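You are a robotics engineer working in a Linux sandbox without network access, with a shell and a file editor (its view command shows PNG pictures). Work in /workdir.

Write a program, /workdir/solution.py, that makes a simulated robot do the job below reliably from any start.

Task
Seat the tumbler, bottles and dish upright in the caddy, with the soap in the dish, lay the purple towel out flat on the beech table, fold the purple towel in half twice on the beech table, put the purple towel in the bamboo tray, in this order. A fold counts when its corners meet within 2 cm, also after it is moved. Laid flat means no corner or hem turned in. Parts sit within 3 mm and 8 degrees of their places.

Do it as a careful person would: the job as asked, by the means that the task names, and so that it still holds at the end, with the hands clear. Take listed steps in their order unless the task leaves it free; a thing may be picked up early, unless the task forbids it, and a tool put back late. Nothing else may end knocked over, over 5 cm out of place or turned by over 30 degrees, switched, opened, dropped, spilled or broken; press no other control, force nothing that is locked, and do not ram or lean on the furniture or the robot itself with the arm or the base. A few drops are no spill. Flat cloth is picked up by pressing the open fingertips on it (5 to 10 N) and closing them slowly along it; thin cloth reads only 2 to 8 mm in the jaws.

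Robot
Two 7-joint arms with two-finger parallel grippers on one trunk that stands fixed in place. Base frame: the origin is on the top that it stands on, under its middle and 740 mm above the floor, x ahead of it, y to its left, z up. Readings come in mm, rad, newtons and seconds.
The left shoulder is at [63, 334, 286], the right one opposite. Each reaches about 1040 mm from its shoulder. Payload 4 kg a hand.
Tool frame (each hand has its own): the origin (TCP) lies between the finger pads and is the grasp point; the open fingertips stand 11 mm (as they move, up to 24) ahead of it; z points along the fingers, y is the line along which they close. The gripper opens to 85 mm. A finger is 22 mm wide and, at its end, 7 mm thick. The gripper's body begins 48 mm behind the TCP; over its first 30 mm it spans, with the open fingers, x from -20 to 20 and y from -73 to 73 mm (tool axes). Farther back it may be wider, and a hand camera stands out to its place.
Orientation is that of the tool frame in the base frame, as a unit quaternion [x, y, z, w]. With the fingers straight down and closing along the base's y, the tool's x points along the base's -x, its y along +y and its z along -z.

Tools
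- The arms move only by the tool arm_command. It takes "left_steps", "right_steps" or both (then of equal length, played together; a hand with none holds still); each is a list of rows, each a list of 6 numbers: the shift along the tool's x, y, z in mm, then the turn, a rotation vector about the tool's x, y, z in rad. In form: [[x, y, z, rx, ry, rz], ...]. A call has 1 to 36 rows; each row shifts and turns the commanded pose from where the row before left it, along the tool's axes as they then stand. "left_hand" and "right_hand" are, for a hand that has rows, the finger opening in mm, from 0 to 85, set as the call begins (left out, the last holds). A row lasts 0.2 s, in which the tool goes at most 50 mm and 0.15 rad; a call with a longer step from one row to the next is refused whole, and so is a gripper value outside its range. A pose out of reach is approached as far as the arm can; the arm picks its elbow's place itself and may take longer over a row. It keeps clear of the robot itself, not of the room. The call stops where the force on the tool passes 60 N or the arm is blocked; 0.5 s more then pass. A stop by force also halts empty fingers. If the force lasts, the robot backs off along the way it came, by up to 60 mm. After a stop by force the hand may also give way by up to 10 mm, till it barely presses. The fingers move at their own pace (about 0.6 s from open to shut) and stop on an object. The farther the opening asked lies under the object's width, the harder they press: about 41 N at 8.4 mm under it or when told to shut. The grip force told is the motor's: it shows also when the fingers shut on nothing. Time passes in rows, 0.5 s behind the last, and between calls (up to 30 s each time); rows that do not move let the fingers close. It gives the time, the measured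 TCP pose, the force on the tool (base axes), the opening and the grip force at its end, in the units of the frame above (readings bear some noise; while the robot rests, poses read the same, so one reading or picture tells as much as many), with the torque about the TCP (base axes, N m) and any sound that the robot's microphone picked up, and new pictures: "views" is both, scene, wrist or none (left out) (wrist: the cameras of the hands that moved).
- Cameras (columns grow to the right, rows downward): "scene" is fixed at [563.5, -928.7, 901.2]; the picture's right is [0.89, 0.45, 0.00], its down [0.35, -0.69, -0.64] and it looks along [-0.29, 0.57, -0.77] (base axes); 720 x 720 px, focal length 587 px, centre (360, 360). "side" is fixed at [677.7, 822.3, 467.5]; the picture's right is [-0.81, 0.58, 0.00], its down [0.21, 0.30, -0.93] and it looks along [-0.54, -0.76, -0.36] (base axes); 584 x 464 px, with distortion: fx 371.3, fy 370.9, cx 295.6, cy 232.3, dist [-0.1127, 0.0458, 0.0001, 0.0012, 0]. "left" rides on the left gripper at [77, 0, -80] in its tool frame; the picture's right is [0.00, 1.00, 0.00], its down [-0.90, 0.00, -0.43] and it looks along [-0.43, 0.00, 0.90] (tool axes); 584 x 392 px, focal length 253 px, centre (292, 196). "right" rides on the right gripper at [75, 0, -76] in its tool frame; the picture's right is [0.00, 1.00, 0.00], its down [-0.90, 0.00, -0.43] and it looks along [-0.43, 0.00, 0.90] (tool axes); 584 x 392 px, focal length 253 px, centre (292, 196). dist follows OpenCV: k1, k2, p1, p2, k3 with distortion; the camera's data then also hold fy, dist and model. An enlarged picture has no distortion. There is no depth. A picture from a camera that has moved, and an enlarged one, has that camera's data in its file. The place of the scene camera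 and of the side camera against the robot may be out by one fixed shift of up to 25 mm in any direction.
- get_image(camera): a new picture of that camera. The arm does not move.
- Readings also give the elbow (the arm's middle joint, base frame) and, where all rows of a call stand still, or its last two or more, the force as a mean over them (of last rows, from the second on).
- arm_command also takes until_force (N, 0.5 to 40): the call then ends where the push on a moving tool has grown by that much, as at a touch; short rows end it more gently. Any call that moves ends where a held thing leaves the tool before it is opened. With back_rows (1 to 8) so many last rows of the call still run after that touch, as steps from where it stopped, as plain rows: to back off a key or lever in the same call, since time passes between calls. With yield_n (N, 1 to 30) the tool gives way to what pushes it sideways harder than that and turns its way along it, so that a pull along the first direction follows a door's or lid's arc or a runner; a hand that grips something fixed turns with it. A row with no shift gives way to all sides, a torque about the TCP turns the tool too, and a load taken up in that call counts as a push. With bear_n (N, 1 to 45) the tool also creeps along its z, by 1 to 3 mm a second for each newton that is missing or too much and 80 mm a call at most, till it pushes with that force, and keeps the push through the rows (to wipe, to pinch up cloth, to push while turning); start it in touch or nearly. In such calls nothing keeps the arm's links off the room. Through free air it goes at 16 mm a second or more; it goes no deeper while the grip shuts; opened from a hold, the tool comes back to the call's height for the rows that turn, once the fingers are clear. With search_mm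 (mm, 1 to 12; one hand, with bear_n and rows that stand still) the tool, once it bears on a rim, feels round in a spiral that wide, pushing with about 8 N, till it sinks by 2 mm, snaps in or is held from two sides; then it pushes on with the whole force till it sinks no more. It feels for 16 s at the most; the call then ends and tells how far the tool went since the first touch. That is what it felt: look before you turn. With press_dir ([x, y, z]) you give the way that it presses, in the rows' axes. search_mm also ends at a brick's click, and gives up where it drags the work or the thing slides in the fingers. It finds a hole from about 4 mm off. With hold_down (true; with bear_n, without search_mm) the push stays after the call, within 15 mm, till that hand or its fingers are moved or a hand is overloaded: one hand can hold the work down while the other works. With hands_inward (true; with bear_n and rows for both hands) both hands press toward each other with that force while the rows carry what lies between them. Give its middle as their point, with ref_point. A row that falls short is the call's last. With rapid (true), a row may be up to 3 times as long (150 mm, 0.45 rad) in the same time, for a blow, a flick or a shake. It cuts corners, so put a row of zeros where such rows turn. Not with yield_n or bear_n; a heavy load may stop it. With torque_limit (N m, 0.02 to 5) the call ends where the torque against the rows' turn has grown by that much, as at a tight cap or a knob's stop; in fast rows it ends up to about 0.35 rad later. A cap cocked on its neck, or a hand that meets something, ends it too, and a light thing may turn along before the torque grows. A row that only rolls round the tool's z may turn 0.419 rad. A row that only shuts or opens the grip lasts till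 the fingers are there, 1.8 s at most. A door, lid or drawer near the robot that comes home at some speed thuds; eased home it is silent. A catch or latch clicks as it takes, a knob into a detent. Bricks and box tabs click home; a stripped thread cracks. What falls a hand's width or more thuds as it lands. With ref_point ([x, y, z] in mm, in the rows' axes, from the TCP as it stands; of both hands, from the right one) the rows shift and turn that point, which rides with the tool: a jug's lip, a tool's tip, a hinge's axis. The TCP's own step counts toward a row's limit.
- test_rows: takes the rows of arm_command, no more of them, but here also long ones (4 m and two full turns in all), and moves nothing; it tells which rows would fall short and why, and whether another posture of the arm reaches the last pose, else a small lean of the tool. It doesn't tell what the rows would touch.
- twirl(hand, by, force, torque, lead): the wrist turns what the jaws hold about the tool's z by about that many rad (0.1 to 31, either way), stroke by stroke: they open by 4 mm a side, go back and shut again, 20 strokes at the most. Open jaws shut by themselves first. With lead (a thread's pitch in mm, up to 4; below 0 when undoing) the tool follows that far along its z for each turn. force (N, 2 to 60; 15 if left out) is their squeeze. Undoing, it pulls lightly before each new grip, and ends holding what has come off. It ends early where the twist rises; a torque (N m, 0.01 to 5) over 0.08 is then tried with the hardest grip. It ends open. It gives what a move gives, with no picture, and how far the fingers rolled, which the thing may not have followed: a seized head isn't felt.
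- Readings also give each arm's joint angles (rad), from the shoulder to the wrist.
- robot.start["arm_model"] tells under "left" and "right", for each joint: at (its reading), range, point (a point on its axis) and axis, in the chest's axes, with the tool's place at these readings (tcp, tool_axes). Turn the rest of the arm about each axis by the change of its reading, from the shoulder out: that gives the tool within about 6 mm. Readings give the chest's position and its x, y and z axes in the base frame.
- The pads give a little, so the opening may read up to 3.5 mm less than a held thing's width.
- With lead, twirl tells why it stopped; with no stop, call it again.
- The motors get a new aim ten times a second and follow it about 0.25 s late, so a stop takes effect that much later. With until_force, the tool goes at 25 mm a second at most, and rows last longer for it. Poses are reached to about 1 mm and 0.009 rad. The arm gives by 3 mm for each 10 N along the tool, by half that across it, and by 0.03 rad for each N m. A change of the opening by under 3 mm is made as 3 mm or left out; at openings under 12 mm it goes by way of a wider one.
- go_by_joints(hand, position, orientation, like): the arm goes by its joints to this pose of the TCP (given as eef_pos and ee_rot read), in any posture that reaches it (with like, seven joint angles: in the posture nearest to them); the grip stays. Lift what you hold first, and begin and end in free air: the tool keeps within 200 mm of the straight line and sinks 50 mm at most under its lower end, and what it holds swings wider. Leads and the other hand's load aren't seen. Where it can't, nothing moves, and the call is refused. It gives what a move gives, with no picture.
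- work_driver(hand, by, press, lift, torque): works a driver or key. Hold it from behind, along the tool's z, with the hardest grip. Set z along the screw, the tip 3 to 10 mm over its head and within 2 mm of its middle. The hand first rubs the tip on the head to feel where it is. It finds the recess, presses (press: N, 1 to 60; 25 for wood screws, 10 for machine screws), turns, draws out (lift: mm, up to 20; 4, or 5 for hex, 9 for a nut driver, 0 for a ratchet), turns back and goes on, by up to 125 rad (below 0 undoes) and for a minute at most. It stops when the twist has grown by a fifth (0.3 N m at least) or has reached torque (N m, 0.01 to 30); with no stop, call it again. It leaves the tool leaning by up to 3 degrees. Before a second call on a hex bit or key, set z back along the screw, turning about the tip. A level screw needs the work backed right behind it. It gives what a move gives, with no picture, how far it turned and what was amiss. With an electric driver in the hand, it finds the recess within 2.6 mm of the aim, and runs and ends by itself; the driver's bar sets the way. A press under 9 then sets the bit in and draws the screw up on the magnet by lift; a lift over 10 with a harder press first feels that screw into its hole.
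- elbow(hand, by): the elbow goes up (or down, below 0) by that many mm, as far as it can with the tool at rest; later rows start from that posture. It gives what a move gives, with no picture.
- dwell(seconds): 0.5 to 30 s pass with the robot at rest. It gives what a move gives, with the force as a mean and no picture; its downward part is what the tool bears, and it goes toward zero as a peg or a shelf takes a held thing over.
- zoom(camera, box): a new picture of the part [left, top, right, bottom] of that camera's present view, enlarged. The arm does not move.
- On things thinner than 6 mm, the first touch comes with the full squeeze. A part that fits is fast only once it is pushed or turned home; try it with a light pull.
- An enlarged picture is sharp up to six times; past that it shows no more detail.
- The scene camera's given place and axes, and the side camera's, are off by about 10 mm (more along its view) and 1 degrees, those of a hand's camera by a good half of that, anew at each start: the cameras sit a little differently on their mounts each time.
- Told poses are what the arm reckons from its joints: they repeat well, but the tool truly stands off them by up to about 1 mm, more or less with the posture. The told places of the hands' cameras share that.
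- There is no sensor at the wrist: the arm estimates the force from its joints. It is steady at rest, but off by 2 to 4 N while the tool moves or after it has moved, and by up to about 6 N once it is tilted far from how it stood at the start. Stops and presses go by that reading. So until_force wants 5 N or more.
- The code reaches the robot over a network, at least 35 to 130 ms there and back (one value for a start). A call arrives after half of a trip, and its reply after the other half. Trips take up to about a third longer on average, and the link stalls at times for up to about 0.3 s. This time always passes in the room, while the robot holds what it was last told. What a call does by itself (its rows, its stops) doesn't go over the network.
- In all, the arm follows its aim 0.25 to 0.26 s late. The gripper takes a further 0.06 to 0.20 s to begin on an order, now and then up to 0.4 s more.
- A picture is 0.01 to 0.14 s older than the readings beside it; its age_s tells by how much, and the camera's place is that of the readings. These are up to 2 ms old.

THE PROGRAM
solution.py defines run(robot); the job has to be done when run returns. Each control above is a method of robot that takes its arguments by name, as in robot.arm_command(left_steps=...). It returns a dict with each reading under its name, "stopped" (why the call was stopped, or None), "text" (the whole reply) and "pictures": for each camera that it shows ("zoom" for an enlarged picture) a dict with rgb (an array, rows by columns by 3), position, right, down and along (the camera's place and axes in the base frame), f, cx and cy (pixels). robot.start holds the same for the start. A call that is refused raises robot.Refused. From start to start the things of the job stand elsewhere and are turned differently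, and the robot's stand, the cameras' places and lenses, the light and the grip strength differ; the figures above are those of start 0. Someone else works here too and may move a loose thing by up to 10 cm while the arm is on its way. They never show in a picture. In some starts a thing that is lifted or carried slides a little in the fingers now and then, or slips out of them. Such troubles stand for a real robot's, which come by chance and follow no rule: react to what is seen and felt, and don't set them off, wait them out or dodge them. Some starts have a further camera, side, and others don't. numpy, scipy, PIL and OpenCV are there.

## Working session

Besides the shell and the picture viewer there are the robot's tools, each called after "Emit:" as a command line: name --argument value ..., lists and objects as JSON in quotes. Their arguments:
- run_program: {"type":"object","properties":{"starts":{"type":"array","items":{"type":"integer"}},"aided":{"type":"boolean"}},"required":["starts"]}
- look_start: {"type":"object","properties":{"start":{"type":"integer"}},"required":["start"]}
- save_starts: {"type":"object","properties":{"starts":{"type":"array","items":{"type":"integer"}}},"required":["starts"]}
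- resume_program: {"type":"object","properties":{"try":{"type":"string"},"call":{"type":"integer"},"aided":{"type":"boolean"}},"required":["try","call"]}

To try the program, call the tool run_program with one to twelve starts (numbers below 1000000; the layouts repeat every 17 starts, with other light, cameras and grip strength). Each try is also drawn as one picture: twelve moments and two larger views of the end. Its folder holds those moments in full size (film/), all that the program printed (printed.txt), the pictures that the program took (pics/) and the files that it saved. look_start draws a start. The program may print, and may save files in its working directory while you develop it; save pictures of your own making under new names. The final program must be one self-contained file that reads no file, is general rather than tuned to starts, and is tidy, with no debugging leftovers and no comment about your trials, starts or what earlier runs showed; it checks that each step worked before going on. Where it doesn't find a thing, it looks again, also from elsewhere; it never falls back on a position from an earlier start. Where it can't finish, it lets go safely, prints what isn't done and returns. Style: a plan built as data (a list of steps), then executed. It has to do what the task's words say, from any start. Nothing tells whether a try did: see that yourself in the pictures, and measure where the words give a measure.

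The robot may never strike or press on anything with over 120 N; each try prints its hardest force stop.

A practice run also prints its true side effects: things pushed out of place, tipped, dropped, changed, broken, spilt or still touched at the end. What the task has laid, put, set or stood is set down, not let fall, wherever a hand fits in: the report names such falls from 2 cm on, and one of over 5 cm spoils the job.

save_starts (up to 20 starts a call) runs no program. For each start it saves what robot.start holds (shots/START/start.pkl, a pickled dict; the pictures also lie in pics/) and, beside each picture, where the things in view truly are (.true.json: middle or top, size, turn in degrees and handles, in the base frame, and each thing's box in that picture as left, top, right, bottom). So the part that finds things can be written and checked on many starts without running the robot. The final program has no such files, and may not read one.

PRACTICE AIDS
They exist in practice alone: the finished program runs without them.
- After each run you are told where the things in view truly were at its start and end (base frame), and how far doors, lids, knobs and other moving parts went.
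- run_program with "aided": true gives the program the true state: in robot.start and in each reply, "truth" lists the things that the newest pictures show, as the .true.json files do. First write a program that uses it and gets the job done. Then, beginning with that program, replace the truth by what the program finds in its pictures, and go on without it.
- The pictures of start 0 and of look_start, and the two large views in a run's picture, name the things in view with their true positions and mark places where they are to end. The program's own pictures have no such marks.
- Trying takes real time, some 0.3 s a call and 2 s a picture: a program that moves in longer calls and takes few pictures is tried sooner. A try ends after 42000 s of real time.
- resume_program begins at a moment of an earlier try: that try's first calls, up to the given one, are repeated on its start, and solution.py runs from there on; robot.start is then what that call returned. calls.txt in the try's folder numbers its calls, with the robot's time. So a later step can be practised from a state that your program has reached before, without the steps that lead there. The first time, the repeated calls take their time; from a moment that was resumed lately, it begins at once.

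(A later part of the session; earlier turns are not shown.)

```bash
cd /workdir; sed -n 274,580p dev/p3_towel.py
```

```text
class TowelWork:
    """Works the towel in the free lane of the table between the caddy (at y = low) and the tray (at y = high)."""

    def __init__(self, arms):
        self.arms, self.tray = arms, None
        self.low = self.high = self.middle = self.flat_y = self.fold_y = 0.
        self.spot, self.view = None, None       # where the towel is expected, and its picture if it has lain still since
        self.corners = {}                       # where its layers' corners were seen in that time
        self.hangs = self.lays = 0              # how often it has been hung up, and laid out since then
        self.folded = False
        self.overhang = 0.                      # how far the last fold juts out over the corners that it hides
        self.slack = 0.                         # added to what the checks allow, as the tries go by

    # ---- looking

    def mark_out(self, caddy):
        """Finds the tray and the lane, and has the hands keep off the caddy from now on."""
        self.low = caddy.place(CUBE * caddy.kind.size / 2)[:, 1].max()
        self.arms.move({RIGHT: self.arms.reachable(RIGHT, (400, self.low - 100, 330), 180)})
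        self.arms.obstacles = np.vstack([TRUNK_SHAPE] + [balls(*caddy.place([(-110, 0, z), (110, 0, z)]), 42) for z in (14, 64)])
        self.find_tray()
        self.spot = (330, self.flat_y)

    def find_tray(self):
        """Looks for the tray where it was last seen, then from further places."""
        arms, views = self.arms, []
        first = self.tray.position[:2] if self.tray else np.array([390., 250.])
        for shifts in (((0, 70), (0, -40)), ((-60, 230), (40, -170))):
            for shift in shifts:
                arms.move({LEFT: arms.reachable(LEFT, (*(first + shift), 340), 270)}, openings={LEFT: WIDE_OPEN}, rest=1)
                views.append(arms.view(LEFT))
            tray, share = find_rims(TRAY, views)
            NOTE('tray', tray.position, bearing(tray.axes[:, 0]), share)
            if share > 0.5:
                break
        else:
            raise Trouble('the tray was not found')
        self.tray = Thing(TRAY, tray.position * (1, 1, 0), turn((0, 0, wrap(2 * bearing(tray.axes[:, 0])) / 2)))
        self.high = self.tray.points[:, 1].min() - 3
        self.middle = (self.low + self.high) / 2
        self.flat_y = float(np.clip(-60., self.low + 180, self.high - 165))
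        self.fold_y = float(np.clip(-50., self.low + 230, self.high - 192))

    def has_lane(self):
        return self.tray is not None and self.high - self.low > TOWEL_SHORT + 40

    def park(self, hand):
        return self.arms.reachable(hand, (400, self.middle + 340 * SIDE[hand], 330), 180)

    def park_both(self):
        self.arms.move({hand: self.park(hand) for hand in HANDS})
        for hand in HANDS:
            self.arms.straighten(hand)

    def is_parked(self):
        return all(length(self.arms.position(hand) - self.park(hand).position) < 30 for hand in HANDS)

    def onlooker(self, spot):
        return LEFT if spot[1] > self.high - 100 else RIGHT

    def survey(self):
        """The view that shows most of the towel, taken with the hands empty."""
        arms, spot, outlines = self.arms, self.spot, []
        spares = [(430, self.high), (430, self.low), (200, self.middle), (330, self.middle)]
        for yaw, height in ((270, 370), (180, 420), (270, 440), (180, 440), (270, 440)):
            hand = self.onlooker(spot)
            arms.move({hand: arms.reachable(hand, (*(spot - 20 * direction(yaw)), height), yaw), OTHER[hand]: self.park(OTHER[hand])},
                      openings={hand: WIDE_OPEN})
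            try:
                outlines.append(Outline(arms.view(hand)))
            except Trouble:
                spares.append(spares.pop(0))
                spot = spares[-1]
                continue
            if outlines[-1].seen.all() or len(outlines) == 3:
                break
            spot = np.clip(outlines[-1].middle, (220, self.low), (480, self.high + 100))
        if not outlines:
            raise Trouble('the towel was not found')
        return max(outlines, key=lambda outline: (outline.seen.all(), outline.area)).view

    def outline(self, height=CLOTH):
        self.view = self.view or self.survey()
        return Outline(self.view, height)

    def expect(self, x, y):
        """Notes that the towel is about to be moved to there."""
        self.spot, self.view, self.corners = (x, y), None, {}

    def is_free(self, point, margin):
        return self.low + margin < point[1] < self.high - margin and 60 + margin < point[0] < TABLE_FRONT - margin

    def within_tray(self, points, margin):
        return np.all(np.abs((points - self.tray.position[:2]) @ self.tray.axes[:2, :2]) < TRAY_INSIDE / 2 - margin)

    # ---- holding

    def holds(self, hand):
        return 0.9 < self.arms.opening(hand) < 45

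    def carry(self, paths, step=35., **options):
        self.arms.move(paths, step=step, **options)
        if not all(self.holds(hand) for hand in paths):
            raise Trouble('the cloth slipped out')

    def pinch(self, paths, opening=PINCH_OPENING, force=PINCH_FORCE, slide=np.zeros(3)):
        """Brings the open fingertips down along the paths, presses them on the cloth and shuts them.
        With a `slide`, the hands come down that far short of the paths and make it up as they shut."""
        arms = self.arms
        paths = {hand: [offset(pose, -slide) for pose in path] for hand, path in paths.items()}
        for extra in (0, 4, 7):
            arms.move(paths, openings={hand: opening + extra for hand in paths})
            arms.grip({hand: opening + extra for hand in paths}, rows=2, bear_n=force + extra)
            if slide.any():
                arms.move({hand: offset(arms.pose(hand), slide) for hand in paths}, step=25, rest=3,
                          openings={hand: 0 for hand in paths}, bear_n=force + extra)
            else:
                arms.grip({hand: 0 for hand in paths}, bear_n=force + extra)
            paths = {hand: [arms.shifted(hand, 20 * UP), path[-1]] for hand, path in paths.items()
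                     if not 1.8 < arms.opening(hand) < 45}
            if not paths:
                return
        raise Trouble('the jaws caught no cloth')

    def release(self, hands, opening=WIDE_OPEN, follow=(0., 0.)):
        """Lets go, moving by `follow` as the fingers open and keeping the lower finger off the table, and rises."""
        arms = self.arms
        arms.move({hand: arms.shifted(hand, (*follow, opening / 2 * abs(arms.axes(hand)[2, 1]))) for hand in hands},
                  step=10, rest=2, openings={hand: opening for hand in hands})
        self.rise(hands)

    def rise(self, hands):
        paths = {hand: [self.arms.shifted(hand, 70 * UP), self.arms.in_the_open(hand, 260)] for hand in hands}
        for _ in range(3):
            with suppress(Slip):    # cloth that clings to an open finger ends the move as it comes off
                return self.arms.move(paths)

    def withdraw(self, hands):
        """Opens and parks some hands one by one; a hand that is hemmed in waits for the other."""
        arms = self.arms
        for hand in 2 * sorted(hands, key=lambda h: -arms.position(h)[2]):
            with suppress(Trouble):
                arms.move({hand: offset(arms.pose(hand), max(0, 200 - arms.position(hand)[2]) * UP)}, openings={hand: WIDE_OPEN})
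                arms.move({hand: self.park(hand)})

    def put_down(self):
        """Lowers whatever cloth the hands hold onto the lane, lets go and takes the hands away."""
        arms = self.arms
        self.expect(*self.spot)
        holding = [hand for hand in HANDS if self.holds(hand)]
        if holding and max(arms.position(hand)[2] for hand in holding) > 90:
            self.withdraw(set(HANDS) - set(holding))
            aside = min(130, length(arms.position(LEFT) - arms.position(RIGHT)) / 2) * (len(holding) - 1)
            self.expect(370, self.middle)
            with suppress(Trouble):
                arms.move({hand: [arms.reachable(hand, (370, self.middle + aside * SIDE[hand], z), 180 + 90 * SIDE[hand] * (aside > 0))
                                  for z in (420, 70)] for hand in holding}, step=35)
        if holding:
            arms.grip({hand: 60 for hand in holding})
        self.withdraw(HANDS)

    # ---- from a heap to a towel folded along its diagonal

    def hang_from(self, outline):
        """One hand pinches the towel and holds it up: a heap at another end at each try, a folded towel
        by its top layer where the corners meet. Returns that hand."""
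        arms = self.arms
        way, inset, height, opening = (225, 70, 18, TOP_LAYER_OPENING) if self.folded else (137 * self.hangs, 40, 12, PINCH_OPENING)
        self.hangs, self.lays, self.folded = self.hangs + (not self.folded), 0, False
        spots = {index: outline.points[index] + inset * outline.inward(index) for index in range(0, len(outline.points), 3)}
        free = [index for index, spot in spots.items() if self.is_free(spot, 40) or self.within_tray(spot, 48)]
        if not free:
            raise Trouble('no part of the towel lies free')
        index = max(free, key=lambda i: outline.points[i] @ direction(way))
        hand = LEFT if length(spots[index] - SHOULDER[LEFT][:2]) < 690 else RIGHT
        yaw = easier_yaw(hand, spots[index], bearing(outline.inward(index)))
        floor, top = (TRAY_FLOOR, 480) if self.within_tray(spots[index], 0) else (0, 330)
        self.park_both()
        self.pinch({hand: [arms.reachable(hand, (*spots[index], z + floor), yaw, direction(yaw), ahead=FINGERTIP)
                           for z in (180, 60, height)]}, opening)
        self.carry({hand: [arms.at_height(hand, top), level(hand, (HANG_X, HANG_Y, HANG_HEIGHT), 180)]}, rest=4)
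        return hand

    def take_tip(self, hand):
        """Takes the lowest tip of the towel that hangs from the other hand, and returns the distance between the grips."""
        arms, holder, side = self.arms, OTHER[hand], SIDE[hand]

        def sight(shift):
            arms.move({hand: level(hand, (HANG_X + shift, HANG_Y + 190 * side, TIP_HEIGHT + 55), 0)},
                      openings={hand: WIDE_OPEN}, rest=1)
            view = arms.view(hand)
            return view.origin, tip_ray(view, 270)

        for swing in (0, 0, 35, 35, -35, -35):
            if swing:
                self.carry({holder: level(holder, arms.position(holder), 180, swing=swing)}, rest=8)
            origin, ray = sight(0)
            rise = TIP_HEIGHT - origin[2] - ray[2] * (HANG_Y - origin[1]) / ray[1]
            lift = np.clip(arms.position(holder)[2] + (max(rise, -130) if rise < 25 else rise + 30), 470, HANG_HEIGHT + 40)
            self.carry({holder: level(holder, (HANG_X, HANG_Y, lift), 180, swing=swing)}, rest=2)
            if rise < -130 and lift > 470:
                continue
            tip, miss = meeting_point(*map(np.array, zip(sight(-80), sight(80))))
            if miss > 12 or length(tip - (HANG_X, HANG_Y, TIP_HEIGHT)) > 150 or tip[2] < 200:
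                continue
            arms.move({hand: [level(hand, tip + (0, back * side, 0), 0) for back in (110, 50, -5)]}, step=30)
            arms.grip({hand: 0})
            if self.holds(hand):
                return length(arms.position(hand) - arms.position(holder))
        raise Trouble('the hanging tip was not caught')

    def hand_over(self, hand, distance):
        """Both hands hold the towel: this one takes it up, and the other lets go."""
        arms, other, aside = self.arms, OTHER[hand], max(60., 0.25 * distance)
        self.carry({hand: [level(hand, (HANG_X, HANG_Y + aside * SIDE[hand], 520), 90),
                           level(hand, (HANG_X, HANG_Y, HANG_HEIGHT), 180)],
                    other: [level(other, (HANG_X, HANG_Y + aside * SIDE[other], 520), 90),
                            level(other, (HANG_X, HANG_Y + 1.6 * aside * SIDE[other], HANG_HEIGHT - 0.65 * distance), 0, 70)]})
        arms.grip({other: WIDE_OPEN})
        arms.move({other: arms.pose(other)._replace(position=arms.position(other) - 50 * arms.axes(other)[:, 2])}, rest=3)

    def lay_diagonal(self, distance):
        """The hands hold opposite corners: the towel is drawn out and laid down doubled, which bares a short edge."""
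        arms, angle = self.arms, 72
        line, ahead = direction(angle), direction(angle - 90)
        yaws = {LEFT: angle + 180, RIGHT: angle + 40}
        end = np.array([400, max(self.low + 80, -260)])
        self.carry({hand: arms.reachable(hand, (400, -20 + 0.36 * distance * SIDE[hand], 480), yaws[hand],
                                         lean=np.array([0., -35. * SIDE[hand]])) for hand in HANDS})

        def places(*stations):
            return {RIGHT: [arms.reachable(RIGHT, (*(end - back * ahead), z), yaws[RIGHT]) for back, z in stations],
                    LEFT: [arms.reachable(LEFT, (*(end - back * ahead + (distance - 8) * line), max(z, 70)), yaws[LEFT])
                           for back, z in stations]}
        self.carry(places((200, 420), (280, 350)), rest=3)
        self.carry(places((280, 290), (240, 235), (110, 110), (0, 42)))
        self.release([LEFT])

    def lay_by_ear(self):
        """The right hand holds a corner of the doubled towel: the left takes the next one, and they lay the towel out."""
        arms, held = self.arms, self.arms.position(RIGHT)[:2]
        arms.move({LEFT: arms.reachable(LEFT, (*(held + (-90, 270)), 260), 270)}, openings={LEFT: WIDE_OPEN})
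        outline = Outline(arms.view(LEFT))
        ears = [corner for corner in outline.corners(70, 110)
                if 140 < length(corner.point - held) < TOWEL_SHORT + 10 and self.is_free(corner.point, 40)]
        if not ears:
            raise Trouble('no corner lies next to the held one')
        ear = min(ears, key=lambda corner: corner.point[0])
        along, inward = sorted(ear.sides, key=lambda side: side @ (ear.point - held))
        point, hang = ear.point + 16 * along + HEM_INSET * inward, TOWEL_LONG - 50
        plan = self.plan_hold([point, point + 250 * along], 82, from_the_front(hang, FLAT_REAR + 45, self.flat_y), holding=RIGHT)
        for leg, hand in product(plan[1:], HANDS):      # the pinch lies farther down the towel than the other grip
            leg[hand] = [offset(pose, -20 * SIDE[hand] * min(pose.position[2] / hang, 1) * UP) for pose in leg[hand]]
        notch = outline.straight_run(ear.index, 1 if inward is ear.sides[0] else -1, 5.)
        NOTE('seams', outline.seam(notch, unit(held - notch)) * 1000, outline.seam(notch, inward) * 1000)
        if plan and outline.seam(notch, unit(held - notch)) > 3 * outline.seam(notch, inward):
            # The corner is the lower layer's, so the long edge would hang folded in; turning the hands swings it open.
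            for hand, spin in ((LEFT, 33), (RIGHT, -60)):
                above, place = plan[1][hand][1], (TABLE_FRONT - 40, self.flat_y) + 121 * SIDE[hand] * direction(115)
                plan[1][hand][2:2] = 6 * [arms.reachable(hand, (*place, above.position[2]), above.yaw + spin)]
        self.drape(plan, (-10, 0), holding=RIGHT)

    def open_up(self, outline):
        """A hanging towel ends in a corner, and one that hangs from a corner ends in the opposite one."""
        hand = OTHER[self.hang_from(outline)]
        distance = self.take_tip(hand)
        for _ in range(5):
            self.hand_over(hand, distance)
            hand = OTHER[hand]
            distance = self.take_tip(hand)
            if distance > 495 and hand == LEFT:
                self.lay_diagonal(distance)
                return self.lay_by_ear()
        raise Trouble('no two opposite corners were caught')

    # ---- two hands side by side

    def abreast(self, stations, span, flips, tip=(0., 0.), pinching=False):
        """Paths for the fingertips of both hands; a station is the place midway and the bearing from right to left."""
        paths = {hand: [] for hand in HANDS}
        for point, height, angle in stations:
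            line = direction(angle)
            for spread in range(0, 31, 5):
                poses = {hand: self.arms.reachable(hand, (*(point + SIDE[hand] * span / 2 * line), height),
                                                   angle + flips[hand], line if pinching else None,
                                                   tip - SIDE[hand] * spread * line, FINGERTIP) for hand in HANDS}
                if arms_gap(poses) > 15:
                    break
            else:
                raise Trouble('the hands would touch')
            for hand, pose in poses.items():
                paths[hand].append(pose._replace(position=pose.position + 11 * np.sin(np.radians(length(pose.lean))) * UP))
        return paths

    def plan_abreast(self, span, *legs, holding=None):
        """Paths for legs of stations, each with its lean, with the hands turned as suits them best; empty if none do."""
        plans = []
        for flips in ({LEFT: a, RIGHT: b + 20 * (holding == RIGHT)} for a, b in product((0, 180), repeat=2)):
            try:
                paths = [self.abreast(stations, span - 3 * (n > 0), flips, tip, n == 0) for n, (stations, tip) in enumerate(legs)]
            except Trouble:
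                continue
            if holding and abs(wrap(paths[0][holding][0].yaw - self.arms.pose(holding).yaw)) > 90:
                continue
            poses = {hand: [pose for path in paths for pose in path[hand]] for hand in HANDS}
            twist = np.abs(np.unwrap([[last_joint(hand, p) for p in poses[hand]] for hand in HANDS], period=360)).max()
            if twist < 160:
```

```bash
cd /workdir; cat dev/p4_plan.py; cat dev/dbg.py; cat dev/x25.py; cat dev/final.py
```

```text
# ---------------------------------------------------------------- the plan

# A step of the job. `is_done` checks its result, and `recover` frees the hands after trouble. A step that
# `builds_on` the one before needs that one's result to hold when it is tried again.
Step = namedtuple('Step', 'name act is_done recover tries builds_on', defaults=[False])
SETBACKS = (Trouble, ArithmeticError, LookupError, ValueError, cv2.error)     # the others come of useless pictures
CALIBRATION_SPOTS = {RIGHT: np.array([350., -480., 380.]), LEFT: np.array([380., 60., 380.])}


def make_plan(arms):
    caddy, towel = CaddyWork(arms), TowelWork(arms)
    return [
        Step('calibrate the hand cameras', partial(arms.calibrate, CALIBRATION_SPOTS), arms.is_calibrated, arms.lift_clear, 3),
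        Step('find the caddy and its parts', caddy.measure_up, caddy.is_measured, arms.lift_clear, 3),
        *[Step(f'seat part {count} of 6 in the caddy', caddy.seat_next, partial(caddy.has_seated, count), caddy.recover, 8)
          for count in range(1, 7)],
        Step('find the tray', lambda: towel.mark_out(caddy.caddy), towel.has_lane, arms.lift_clear, 3),
        Step('lay the towel out flat', towel.spread, towel.is_flat, towel.put_down, 30),
        Step('fold the towel in half', towel.fold_lengthwise, towel.is_halved, towel.put_down, 8, builds_on=True),
        Step('fold the towel in half again', towel.fold_across, towel.is_quartered, towel.put_down, 8, builds_on=True),
        Step('put the towel in the tray', towel.put_in, towel.is_in_tray, towel.put_down, 6, builds_on=True),
        Step('free the view of the caddy', towel.park_both, towel.is_parked, arms.lift_clear, 3),
        Step('see that the parts still sit in the caddy', caddy.look_over, partial(caddy.has_seated, 6), caddy.recover, 4),
        Step('take the hands clear', towel.park_both, towel.is_parked, arms.lift_clear, 3)]


def holds(step):
    try:
        return step.is_done()
    except SETBACKS as trouble:
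        print(f'Check of "{step.name}": {trouble}')
        return False


def execute(plan):
    """Carries out the steps, each till its check holds. Returns those that could not be done."""
    index, tries = 0, Counter()
    while index < len(plan) and tries[index] < plan[index].tries:
        step = plan[index]
        tries[index] += 1
        try:
            step.act()
        except SETBACKS as trouble:
            print(f'Step "{step.name}": {trouble}')
            NOTE('TROUBLE', trouble)
            with suppress(*SETBACKS):
                step.recover()
        if holds(step):
            index += 1
            continue
        while plan[index].builds_on and not holds(plan[index - 1]):
            index -= 1
    return plan[index:]


def run(robot):
    arms = Arms(robot)
    undone = execute(make_plan(arms))
    if undone:
        arms.lift_clear()
        print('Not done: ' + '; '.join(step.name for step in undone) + '.')
    else:
        print('The job is done.')

# ======== development overlay
import sys, time, pickle, traceback
np.set_printoptions(precision=1, suppress=True, linewidth=200)
LOG = open('log.txt', 'w'); T0 = time.time(); COUNT = [0]
def log(*a): print(*a, file=LOG, flush=True)
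def truth(arms, name): return [t for t in arms.state.get('truth') or [] if name in t['name']]
def own(arms):
    t = [t for t in truth(arms, 'towel') if 'own_corners' in t]
    return (np.array(t[0]['own_corners']).astype(int).tolist(), t[0]['lies_open']) if t else ''
def callers():
    f = sys._getframe(2); out = []
    while f and f.f_code.co_name != 'run':
        if f.f_code.co_name not in ('move', 'call', 'grip', 'view', 'carry', '<dictcomp>', '<listcomp>', '<lambda>'): out.append(f.f_code.co_name)
        f = f.f_back
    return out[::-1]
_call = Arms.call
def call(self, name, **k):
    r = _call(self, name, **k); COUNT[0] += 1; who = callers(); self.tag = f"{COUNT[0]:03d}_" + '_'.join(who[-2:])
    if name in ('get_image', 'zoom'):
        p = list(r['pictures'].values())[0]
        pickle.dump(dict(p, camera=k['camera'], fix={h: l.fix for h, l in self.lenses.items()}, colour=self.table_colour, truth=r.get('truth'), last={k: v for k, v in self.state.items() if k not in ('pictures', 'arm_model')}), open(self.tag + '.pkl', 'wb'))
        cv2.imwrite(self.tag + '.png', p['rgb'][:, :, ::-1]); log(self.tag, 'PIC', k['camera'])
    else:
        hs = [h for h in HANDS if h + '_steps' in k or k.get('hand') == h]
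        log(self.tag, f"t{r['time']:.0f}", *[f"{h[0].upper()}{self.position(h).round().astype(int).tolist()}w{self.opening(h):.1f}F{length(self.force(h)):.0f}" for h in hs],
            str(own(self)).replace(' ', '') if SHOW_TOWEL[0] else '', ('STOP ' + r['stopped'][:90]) if r.get('stopped') else '', r.get('sound') or '')
    return r
Arms.call = call
SHOW_TOWEL = [True]
def box(c, s, yaw): return np.array(c[:2]) + np.array([[i * s[0] / 2, j * s[1] / 2] for i in (-1, 1) for j in (-1, 1)]) @ turn([0, 0, yaw])[:2, :2].T
def true_lane(arms):
    c, r = truth(arms, 'caddy')[0], truth(arms, 'tray')[0]
    return box(c['centre'], c['size'], c['yaw'])[:, 1].max(), box(r['top'], (200, 300), r['yaw'])[:, 1].min(), r

ARMS = []
KINDS = {'caddy': CADDY, 'tumbler': TUMBLER, 'bottle': BOTTLE, 'dish': DISH, 'soap': SOAP}
def show(a):
    if isinstance(a, Thing):
        T = [t for t in ARMS[0].state.get('truth') or [] if t['name'].split()[-1] == a.kind.name and 'centre' in t] if ARMS else []
        s = f"{a.kind.name[:4]}{a.middle.round().astype(int).tolist()}t{a.tilt:.1f}".replace(' ', '')
        if T:
            t = min(T, key=lambda t: length(t['centre'] - a.middle)); e = a.middle - t['centre']
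            s += f"/{t['tilt']} e({e[0]:.1f},{e[1]:.1f},{e[2]:.1f})"
            if a.kind.size[0] != a.kind.size[1]: s += f"y{wrap(2 * (bearing(a.axes[:, 1]) - t['yaw'])) / 2:.1f}"
        return s
    if isinstance(a, Transfer): return f"{a.part.kind.name} c{a.cost:.0f} to {a.seat.middle.round()} t{a.seat.tilt:.0f} lean {length(a.pick.lean):.0f}/{length(a.place.lean):.0f} yaw {a.pick.yaw:.0f}/{a.place.yaw:.0f} h{a.height}"
    return str(a.round(1)) if isinstance(a, np.ndarray) else f'{a:.2f}' if isinstance(a, float) else str(a)
def NOTE(*a):
    log('   #', *[show(x) for x in a])
    if a[0] == 'TROUBLE':
        if not isinstance(a[1], Trouble): log(traceback.format_exc())
        scene(ARMS[0])
def scene(arms): arms.call('get_image', camera='scene')
def side(arms):
    try: arms.call('get_image', camera='side')
    except Trouble: pass
def LOOK(arms): side(arms)
_carry = TowelWork.carry
def carry(self, paths, **k):
    _carry(self, paths, **k)
    if 'put_in' in callers(): side(self.arms)
TowelWork.carry = carry
_tt = TowelWork.take_tip
def take_tip(self, hand):
    d = _tt(self, hand); log('TIP', hand, round(d)); return d
TowelWork.take_tip = take_tip
def named(name):
    f = getattr(TowelWork, name)
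    def g(self, *a, **k):
        if callers()[-1] == 'spread': print(name, end=' ')
        return f(self, *a, **k)
    setattr(TowelWork, name, g)
for n in ('open_up', 'drape', 'draw_back'): named(n)
def gaps(arms):
    if not own(arms): return [0, 0, 0]
    c = np.array(own(arms)[0], float); d = lambda i, j: int(round(length(c[i, :2] - c[j, :2])))
    return [d(0, 1), d(2, 3), max(d(0, 2), d(0, 3), d(1, 2), d(1, 3))]
def setup(robot):
    arms = Arms(robot); ARMS[:] = [arms]; w = TowelWork(arms); cd = truth(arms, 'caddy')[0]
    return arms, w, Thing(CADDY, np.r_[cd['centre'][:2], 6.], turn((0, 0, cd['yaw'] + 90)))
class Enough(BaseException): pass
ORDER = {}
LIMIT, LAST = [760], ['']
def checked(name, tag):
    f = getattr(TowelWork, name)
    def g(self):
        ok = f(self); t = gaps(self.arms)
        if tag == 'RECT': log(tag, ok, self.outline().rectangle(), int(self.outline().area), own(self.arms)); return ok
        seen = [round(length(c[:, None] - c).max(), 1) for c in self.corners.values()]
        log(tag, ok, own(self.arms), t, seen)
        if LAST[0] == tag: print(tag, ok, t[:2] if tag == 'FOLD1' else max(t), *seen, end='; ')
        return ok
    setattr(TowelWork, name, g)
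for n, tag in (('is_flat', 'RECT'), ('is_halved', 'FOLD1'), ('is_quartered', 'FOLD2'), ('is_in_tray', 'TRAY')): checked(n, tag)
_open = TowelWork.open_up
def open_up(self, outline):
    if self.arms.state['time'] > LIMIT[0]: raise Enough
    return _open(self, outline)
TowelWork.open_up = open_up
_plan = make_plan
def make_plan(arms):
    ARMS[:] = [arms]
    def wrapped(step):
        def act():
            if arms.state['time'] > LIMIT[0] + 250: raise Enough
            SHOW_TOWEL[0] = 'towel' in step.name; log('STEP', step.name, round(arms.state['time']))
            LAST[0] = {'half': 'FOLD1', 'again': 'FOLD2', 'tray': 'TRAY'}.get(step.name.split()[-1])
            if step.name == 'find the tray': print('caddy done at', round(arms.state['time']))
            step.act()
        return step._replace(act=act)
    return [wrapped(s) for s in _plan(arms)]
_run = run
def run(robot):
    try: _run(robot); print('t', round(ARMS[0].state['time']))
    except Enough: print('out of time')
    except Exception as t: log('FAIL', traceback.format_exc()); print('failed', str(t)[:80])
# python3 dev/final.py : builds the final solution.py, without development hooks
import re
src=''.join(open('/workdir/dev/'+f+'.py').read() for f in ('p1_core','p2a_see','p2_caddy','p3_towel','p4_plan'))
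src=re.sub(r'(?m)^(def NOTE.*|def SPOIL.*|DEBUG = None)\n','',src)
src=src.replace("reply = arms.call('arm_command', right_steps=[[0.] * 6], bear_n=8","arms.call('arm_command', right_steps=[[0.] * 6], bear_n=8")
src=''.join(l for l in src.splitlines(True) if not re.match(r'\s*(NOTE\(|LOOK\(|goal = SPOIL\(|if DEBUG)',l))
src=re.sub(r'\n+(# -{20,} )',r'\n\n\n\1',src)
assert not re.search(r'NOTE|SPOIL|DEBUG|LOOK\(',src)
compile(src,'solution.py','exec'); open('/workdir/solution.py','w').write(src)
print(len(src.splitlines()),'lines, longest',max(map(len,src.splitlines())))
```

```bash
cd /workdir; grep -n -A40 'STEP put the towel in the tray' runs/038_start3/log.txt | cut -c1-230 | head -70
```

```text
546:STEP put the towel in the tray 769
547-380_put_in_park_both t772 L[400, 274, 330]w0.0F3 R[400, -407, 330]w84.8F2 ([[274,-187,12],[285,-178,24],[283,-171,3],[290,-177,6]],0.27)  
548-381_put_in_find_tray t776 L[399, 324, 339]w85.2F3 ([[274,-187,12],[285,-178,24],[283,-171,3],[290,-177,6]],0.27)  
549-382_put_in_find_tray PIC left
550-383_put_in_find_tray t777 L[399, 212, 341]w85.2F2 ([[274,-187,12],[285,-178,24],[283,-171,3],[290,-177,6]],0.27)  
551-384_put_in_find_tray PIC left
552-   # tray [399.7 252.8  -2.5] -179.19 0.91
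553-385_take_park_both t784 L[400, 275, 329]w85.2F4 R[400, -406, 330]w84.8F2 ([[274,-187,12],[285,-178,24],[283,-171,3],[290,-177,6]],0.27)  
554-386_take_pinch t790 L[484, -91, 40]w80.0F3 R[312, -89, 40]w80.0F2 ([[274,-187,12],[285,-178,24],[283,-171,3],[290,-177,6]],0.27)  
555-387_take_pinch t791 L[484, -90, 34]w80.5F4 R[312, -89, 33]w80.0F1 ([[274,-187,13],[285,-177,26],[283,-171,3],[290,-177,6]],0.27)  
556-388_take_pinch t794 L[485, -143, 36]w14.5F15 R[315, -135, 35]w20.5F25 ([[274,-207,14],[289,-180,37],[282,-190,3],[289,-197,6]],0.2)  
557-389_put_in_take t798 L[481, 194, 123]w12.0F2 R[314, 188, 116]w16.0F1 ([[280,138,37],[286,143,53],[314,88,3],[301,141,37]],0.18)  
558-390_take_side PIC side
559-391_act_put_in t800 L[483, 250, 55]w11.5F3 R[316, 248, 54]w15.5F2 ([[281,179,12],[286,191,29],[309,161,62],[298,181,16]],0.19)  
560-392_put_in_side PIC side
561-393_put_in_smooth_out t802 L[484, 226, 61]w11.5F3 R[317, 223, 61]w14.8F3 ([[281,177,12],[285,185,26],[309,160,62],[298,180,15]],0.18)  
562-394_smooth_out_side PIC side
563-395_put_in_smooth_out t804 L[484, 202, 50]w11.2F2 R[319, 200, 52]w13.2F6 ([[278,174,25],[284,181,33],[310,138,37],[296,177,21]],0.16)  
564-396_smooth_out_side PIC side
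565-397_put_in_smooth_out t806 L[485, 207, 47]w11.2F11 R[319, 204, 51]w13.2F9 ([[279,172,22],[284,181,33],[311,142,36],[296,177,20]],0.17)  
566-398_put_in_smooth_out t807 L[485, 217, 54]w34.8F16 R[318, 212, 57]w34.8F12 ([[279,172,20],[284,180,33],[310,141,38],[296,176,19]],0.19)  
567-399_put_in_smooth_out t808 L[484, 224, 57]w52.5F18 R[318, 221, 60]w52.8F16 ([[280,171,16],[285,179,32],[311,137,40],[296,176,18]],0.21)  
568-400_put_in_smooth_out t810 L[484, 238, 40]w55.5F6 R[317, 233, 44]w55.5F6 ([[278,176,17],[284,183,31],[309,149,57],[295,180,16]],0.22)  
569-401_put_in_smooth_out t812 L[485, 252, 36]w57.2F16 R[318, 248, 37]w56.5F12 ([[280,180,16],[287,188,32],[309,148,55],[297,184,15]],0.23)  
570-402_put_in_smooth_out t813 L[484, 259, 27]w83.2F11 R[318, 256, 20]w83.2F9 ([[280,183,18],[289,194,37],[310,145,52],[298,187,15]],0.23)  
571-403_smooth_out_rise t815 L[483, 273, 125]w80.0F2 R[316, 245, 119]w80.5F3 ([[279,182,13],[283,188,27],[308,148,53],[296,186,15]],0.23) STOP stopped in row 3 (left hand): the held thing left the tool; the commanded pose is now t
572-404_smooth_out_rise t816 L[484, 319, 260]w80.0F1 R[318, 195, 260]w80.5F2 ([[279,182,13],[283,188,27],[308,148,53],[296,186,15]],0.23)  
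573-405_outline_survey t822 L[400, 273, 370]w85.2F2 R[399, -406, 329]w80.5F3 ([[279,182,13],[283,188,27],[308,148,53],[296,186,15]],0.23)  
574-406_outline_survey PIC left
575-   # in tray [400.9 223.2] [1.  0.1] [250.7 158.4] 35378.35
576-TRAY False ([[279, 182, 13], [283, 188, 27], [308, 148, 53], [296, 186, 15]], 0.23) [7, 40, 47] []
577-   # oblong [238.8 138.8 255.5 158.8] [14.6] 9.12 [ 3.3 11.9  5.8 10.7]
578-407_is_quartered_corner_gap t824 L[293, 75, 244]w85.2F1 R[399, -406, 330]w80.5F3 ([[279,182,13],[283,188,27],[308,148,53],[296,186,15]],0.23)  
579-408_is_quartered_corner_gap PIC left
580-   # spread [ 3.1 63. ] [[-9.0, 54.0], [16.0, 16.0], [16.5, 15.5]]
581-   # corner 0 [288.2 192.5]
582-FOLD2 False ([[279, 182, 13], [283, 188, 27], [308, 148, 53], [296, 186, 15]], 0.23) [7, 40, 47] [np.float64(49.3)]
583-FOLD1 False ([[279, 182, 13], [283, 188, 27], [308, 148, 53], [296, 186, 15]], 0.23) [7, 40, 47] [np.float64(49.3)]
584-RECT False (array([400.8, 219.1]), array([1. , 0.1]), array([258.9, 163.7])) 37755 ([[279, 182, 13], [283, 188, 27], [308, 148, 53], [296, 186, 15]], 0.23)
585-STEP lay the towel out flat 824
586-   # edges
```

```bash
cd /workdir; cat dev/p2_caddy.py | sed -n 1,260p
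```

```text
# ---------------------------------------------------------------- filling the caddy

COUNTS = ((TUMBLER, 1), (BOTTLE, 3), (DISH, 1), (SOAP, 1))
GRIP_HEIGHT = {TUMBLER.name: 52., BOTTLE.name: 42., DISH.name: 8.5, SOAP.name: 14.}     # of the fingertips over the foot
SEAT_DEPTH = {TUMBLER.name: 18., BOTTLE.name: 20., DISH.name: 10., SOAP.name: 13.}
SEAT_DOUBT = (3, 3, 5, 2, 2, 3)
FINGER_ROOM, SQUEEZE, LOOK_HEIGHT = 16., 6., 215.
# Angles between the tool and a part's axis, the best first, by the part's stance before and after it is moved.
PITCHES = {(0, 0): (0, 12, 22, 30, 38), (1, 0): (45, 54, 63, 72), (1, 1): (90, 78, 102, 66, 114, 54, 126, 45, 135),
           (2, 1): (135, 126, 117, 144)}
SURVEY_SPOTS = [[(250, -395), (450, -395), (450, -585), (250, -585)],
                [(120, -600), (330, -680), (520, -500), (330, -450), (250, -200), (450, -200)]]

# A way to move a part: the width it is held across, the tool's poses where it takes it and where it sets it down,
# and how high it carries it.
Transfer = namedtuple('Transfer', 'cost part seat width pick place height')


def fingers(opening):
    """Each finger as balls, in the tool's frame."""
    tip, half = finger_reach(opening), opening / 2
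    return [np.vstack([*[balls((x, side * (half + 5), tip - 5), (x, side * (half + 8), -15), 5.5) for x in (-5.5, 5.5)],
                       balls((0, side * (half + 15), -20), (0, side * (32 + half / 2), -55), 14)]) for side in (-1, 1)]


def is_round(kind):
    return kind.size[0] == kind.size[1]


def is_on_edge(part):
    return abs(part.axes[2, 1]) > 0.7 and not is_round(part.kind)


def grip_widths(part, seats):
    """The widths that a part can be held across; the walls of the dish's seat leave only its long sides free."""
    long, short, _ = part.kind.size
    walled = part.kind is DISH and any(thing.seated for thing in [part, *seats])
    return [long] if is_on_edge(part) else [short] if long == short or part.stance or walled else [short, long]


def grip_on(part, width, spin, pitch):
    """The tool's pose for holding a part across a width, spun about the part's axis and pitched away from it."""
    axes = turn((0, 0, spin + 90 * (width > part.kind.size[1]))) @ turn((0, pitch, 0)) @ TOOL_DOWN
    if part.stance:
        tip = 0.62 * part.kind.size[2] * UP + (12 - 11 * abs(axes[2, 2])) * axes[:, 2]
    else:
        tip = (GRIP_HEIGHT[part.kind.name] + 11 * abs(axes[2, 0])) * UP + 8 * is_round(part.kind) * axes[:, 2] * (1, 1, 0)
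    return tip - finger_reach(width) * axes[:, 2], axes


def tool_at(thing, grip):
    return pose_of(thing.place(grip[0]), thing.axes @ grip[1])


def way_out(part):
    return UP if part.stance else part.axes[:, 2]


def misfit(part, seat):
    """The turn that sets a part as its seat wants it."""
    upright = Rotation.align_vectors([seat.axes[:, 2]], [part.axes[:, 2]])[0].as_matrix()
    twist = 0 if is_round(part.kind) else wrap(2 * bearing(upright @ part.axes[:, 0] @ seat.axes)) / 2
    return turn(-twist * seat.axes[:, 2]) @ upright


def sits_in(part, seat):
    error = (part.middle - seat.middle) @ seat.axes
    angle = np.degrees(Rotation.from_matrix(misfit(part, seat)).magnitude())
    return length(error[:2]) < (2.6 if part.kind is SOAP else 6) and abs(error[2]) < 4 and angle < 7


class CaddyWork:
    """Finds the caddy and its parts with the right hand's camera, and seats the parts with that hand."""

    def __init__(self, arms):
        self.arms, self.caddy, self.parts, self.views = arms, None, [], []
        self.measured = False   # whether the caddy's place is known closely
        self.touched = False    # whether any part has been taken up yet
        self.way_back = None    # where the part in the jaws was taken
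        self.outermost = 0.     # the y up to which there is known to be table

    # ---- looking

    def view_from(self, spot, height, yaw, points=None):
        inward = SHOULDER[RIGHT][:2] - spot
        self.go(self.arms.reachable(RIGHT, (*spot, height), yaw, lean=max(0, 320 - length(inward)) / 5 * unit(inward)))
        return self.arms.view(RIGHT, points)

    def nearest_first(self, spots):
        return min(spots, spots[::-1], key=lambda s: length(s[0] - self.arms.position(RIGHT)[:2]))

    def look_at(self, points, heights=(LOOK_HEIGHT, LOOK_HEIGHT)):
        """Enlarged views of some points from either side."""
        middle = points.mean(axis=0)[:2]
        facing = heading(RIGHT, middle)
        middle = middle + max(0, 220 - length(middle - SHOULDER[RIGHT][:2])) * direction(facing)
        spots = self.nearest_first([middle + side * direction(facing + 90) for side in (-125, 125)])
        return [self.view_from(spot, height, facing + 180, points) for spot, height in zip(spots, heights)]

    def side_views(self):
        """Two views with the caddy lying across them."""
        middle, along = self.caddy.position[:2], unit(self.caddy.axes[:2, 0])
        along = along * np.sign(along @ (middle - SHOULDER[RIGHT][:2]))
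        middle = middle + max(0, 270 - length(middle - SHOULDER[RIGHT][:2])) * along
        yaw = easier_yaw(RIGHT, middle, bearing(along) + 90)
        spots = self.nearest_first([middle - 35 * direction(yaw) + 45 * along, middle + 95 * direction(yaw) - 25 * along])
        return [self.view_from(spot, 240, yaw, self.caddy.place((0, 0, 55) + CUBE * (145, 37, 50))) for spot in spots]

    def go(self, pose, opening=None):
        """Moves the hand to a pose, over all that stands on the table."""
        path = []
        if self.arms.position(RIGHT)[2] > LOOK_HEIGHT - 10 and not self.way_back:
            self.arms.straighten(RIGHT)
        for low in (p for p in (self.arms.pose(RIGHT), pose) if p.position[2] < LOOK_HEIGHT - 30):
            highs = [Pose(np.r_[low.position[:2], LOOK_HEIGHT - 15], low.yaw, share * low.lean) for share in (1, 0.75, 0.5, 0.25)]
            path.append(next((p for p in highs if reach_margin(RIGHT, p.position, p.axes) > -12), highs[0]))
        if opening is None and not self.way_back:
            opening = WIDE_OPEN
        self.arms.move({RIGHT: path + [pose]}, rest=1, openings={RIGHT: opening} if opening else None)

    def survey(self):
        """Finds the caddy, the parts that sit in it and the loose parts anew."""
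        found = []
        for spots in SURVEY_SPOTS:
            self.views = []
            for spot in self.nearest_first(spots):
                self.go(self.arms.reachable(RIGHT, (*spot, 340), 90))
                self.views.append(self.arms.view(RIGHT))
            found += find_parts(self.views, (0, 18, 34) if self.touched else (0,))
            self.parts = self.pick_out(self.seated() + found)
            located = self.touched and self.inspect()
            if not located:
                caddy, share = find_rims(CADDY, self.views, found)
                if share > 0.3:
                    self.take_caddy(caddy)
                    located = not self.touched or self.inspect()
            self.parts = self.pick_out(self.seated() + self.loose() + found)
            self.outermost = min([self.outermost] + [part.middle[1] for part in self.parts])
            NOTE('survey', self.caddy, located, *self.parts)
            if located and len(self.parts) == 6:
                return
        if not located:
            raise Trouble('the caddy was not found')

    @staticmethod
    def pick_out(found):
        """As many parts of each kind as there are to be, the first ones first, none of them twice."""
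        parts = []
        for part in found:
            if not any(part.same(p) for p in parts):
                parts.append(part)
        return [part for kind, count in COUNTS for part in [p for p in parts if p.kind is kind][:count]]

    def inspect(self, drag=np.zeros(3)):
        """Finds the caddy again, which may have been dragged, and what sits in it. Returns whether it was there."""
        views = self.side_views()
        if not self.refit_caddy(views, (6, 6, 2, 3, 1.5, 3), [share * drag for share in (0, 0.5, 1)[:1 + int(length(drag))]]):
            return False
        for index in range(6):
            seat = self.seats()[index]
            part, share = fit(seat, views, SEAT_DOUBT)
            part = right_way_round(part, views)
            NOTE('seat', part, share)
            expected = any(seat.same(p) for p in self.parts)
            self.parts = self.others(seat)
            if share > (0.3 if expected else 0.45):
                slack = (part.middle - seat.middle) @ seat.axes * (1, 1, 0) * (seat.kind is DISH)
                self.parts.append(seat._replace(position=seat.place(np.clip(slack, -1.2, 1.2))) if sits_in(part, seat)
                                  else part._replace(sunk=-1.))
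        return True

    def measure_up(self):
        """Surveys the table, then refines the caddy's place and the camera's mount together from near and far."""
        self.arms.move({LEFT: self.arms.reachable(LEFT, (400, 300, 330), 180)})
        self.survey()
        views = list(self.views)
        for middle in (-60, 60):
            views += self.look_at(self.caddy.place((middle, 0, 25) + CUBE * (85, 37, 0)), (165, 250))
        for spin in (-80, 80):
            views.append(self.close_view(spin))
        self.caddy, share = fit(self.caddy, views, (5, 5, 4, 4, 2, 2, 3, 3, 3, 0.4, 0.4, 0.3), (5, 3, 2, 2), self.parts)
        if share < 0.4:
            raise Trouble('the caddy is not where it was seen')
        self.arms.lenses[RIGHT].refit(views[0].fix)
        self.measured = True

    def is_measured(self):
        return self.measured and len(self.parts) == 6

    def has_seated(self, count):
        return len(self.seated()) >= count and not self.way_back

    def look_over(self):
        """Looks whether all the parts still sit in the caddy; once one is known not to, seats it again."""
        self.arms.obstacles = TRUNK_SHAPE
        if not self.has_seated(6):
            self.seat_next()
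        elif not self.inspect():
            raise Trouble('the caddy is not where it was')

    def close_view(self, spin):
        spot = max((self.caddy.place((x, 0, 0))[:2] for x in (-60, 60)), key=lambda p: length(p - SHOULDER[RIGHT][:2]))
        yaw = heading(RIGHT, spot) + 180 + spin
        self.go(self.arms.reachable(RIGHT, (*(spot + 30 * direction(yaw)), 150), yaw))
        return self.arms.view(RIGHT, self.caddy.points)

    def take_caddy(self, caddy):
        self.parts = [part.carried(self.caddy, caddy) if part.seated else part for part in self.parts]
        self.caddy = caddy

    def refit_caddy(self, views, doubt, shifts=(0,)):
        """Returns whether the views show the caddy near its known place, or that place with one of the shifts."""
        fits = []
        for shift in shifts:
            guess = self.caddy._replace(position=self.caddy.position + shift)
            parts = [part.carried(self.caddy, guess) if part.seated else part for part in self.parts]
            fits.append(fit(guess, views, doubt, (12, 8, 5, 3, 2)[doubt[0] < 5:], parts))
        caddy, share = max(fits, key=lambda pair: pair[1])
        NOTE('caddy', caddy, share)
        if share > 0.4:
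            self.take_caddy(caddy)
        return share > 0.4

    def measure(self, part):
        """Takes a close look at a part that is to be moved."""
        if part.seated:
            return part
        views = self.look_at(part.middle + 55 * CUBE)
        fitted, share = fit(part, views)
        for rival in filter(part.same, find_parts(views, (0, 18), part.kind) if share < 0.75 and self.touched else ()):
            rival, its_share = fit(rival, views)
            if its_share > share + 0.1:
                fitted, share = rival, its_share
        fitted = right_way_round(fitted, views)
        if fitted.tilt < 3.5:
            level = Rotation.align_vectors([UP], [fitted.axes[:, 2]])[0].as_matrix()
            fitted, share = fit(fitted.moved(0, level, fitted.middle), views, (3, 3, 3, 0, 0, 3), reaches=(3, 2))
        NOTE('part', fitted, share)
        if share < 0.4:
            raise Trouble(f'the {part.kind.name} is not where it was')
        self.parts = self.others(part) + [fitted]
        return fitted

    # ---- what goes where

    def seats(self):
        """Each part's place, as that part standing in it."""
        spots = [(TUMBLER, BIG_RING), *[(BOTTLE, at) for at in SMALL_RINGS], (DISH, DISH_SEAT)]
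        seats = [Thing(kind, self.caddy.place((*at, PLATE)), self.caddy.axes, SEAT_DEPTH[kind.name] + 3) for kind, at in spots]
        dish = next((part for part in self.seated() if part.kind is DISH), seats[-1])
        return seats + [Thing(SOAP, dish.place(DISH_FLOOR * UP), dish.axes, SEAT_DEPTH[SOAP.name] + 3)]

    def seated(self):
        return [part for part in self.parts if part.seated]

    def loose(self):
        return [part for part in self.parts if not part.seated]

    def others(self, part):
```

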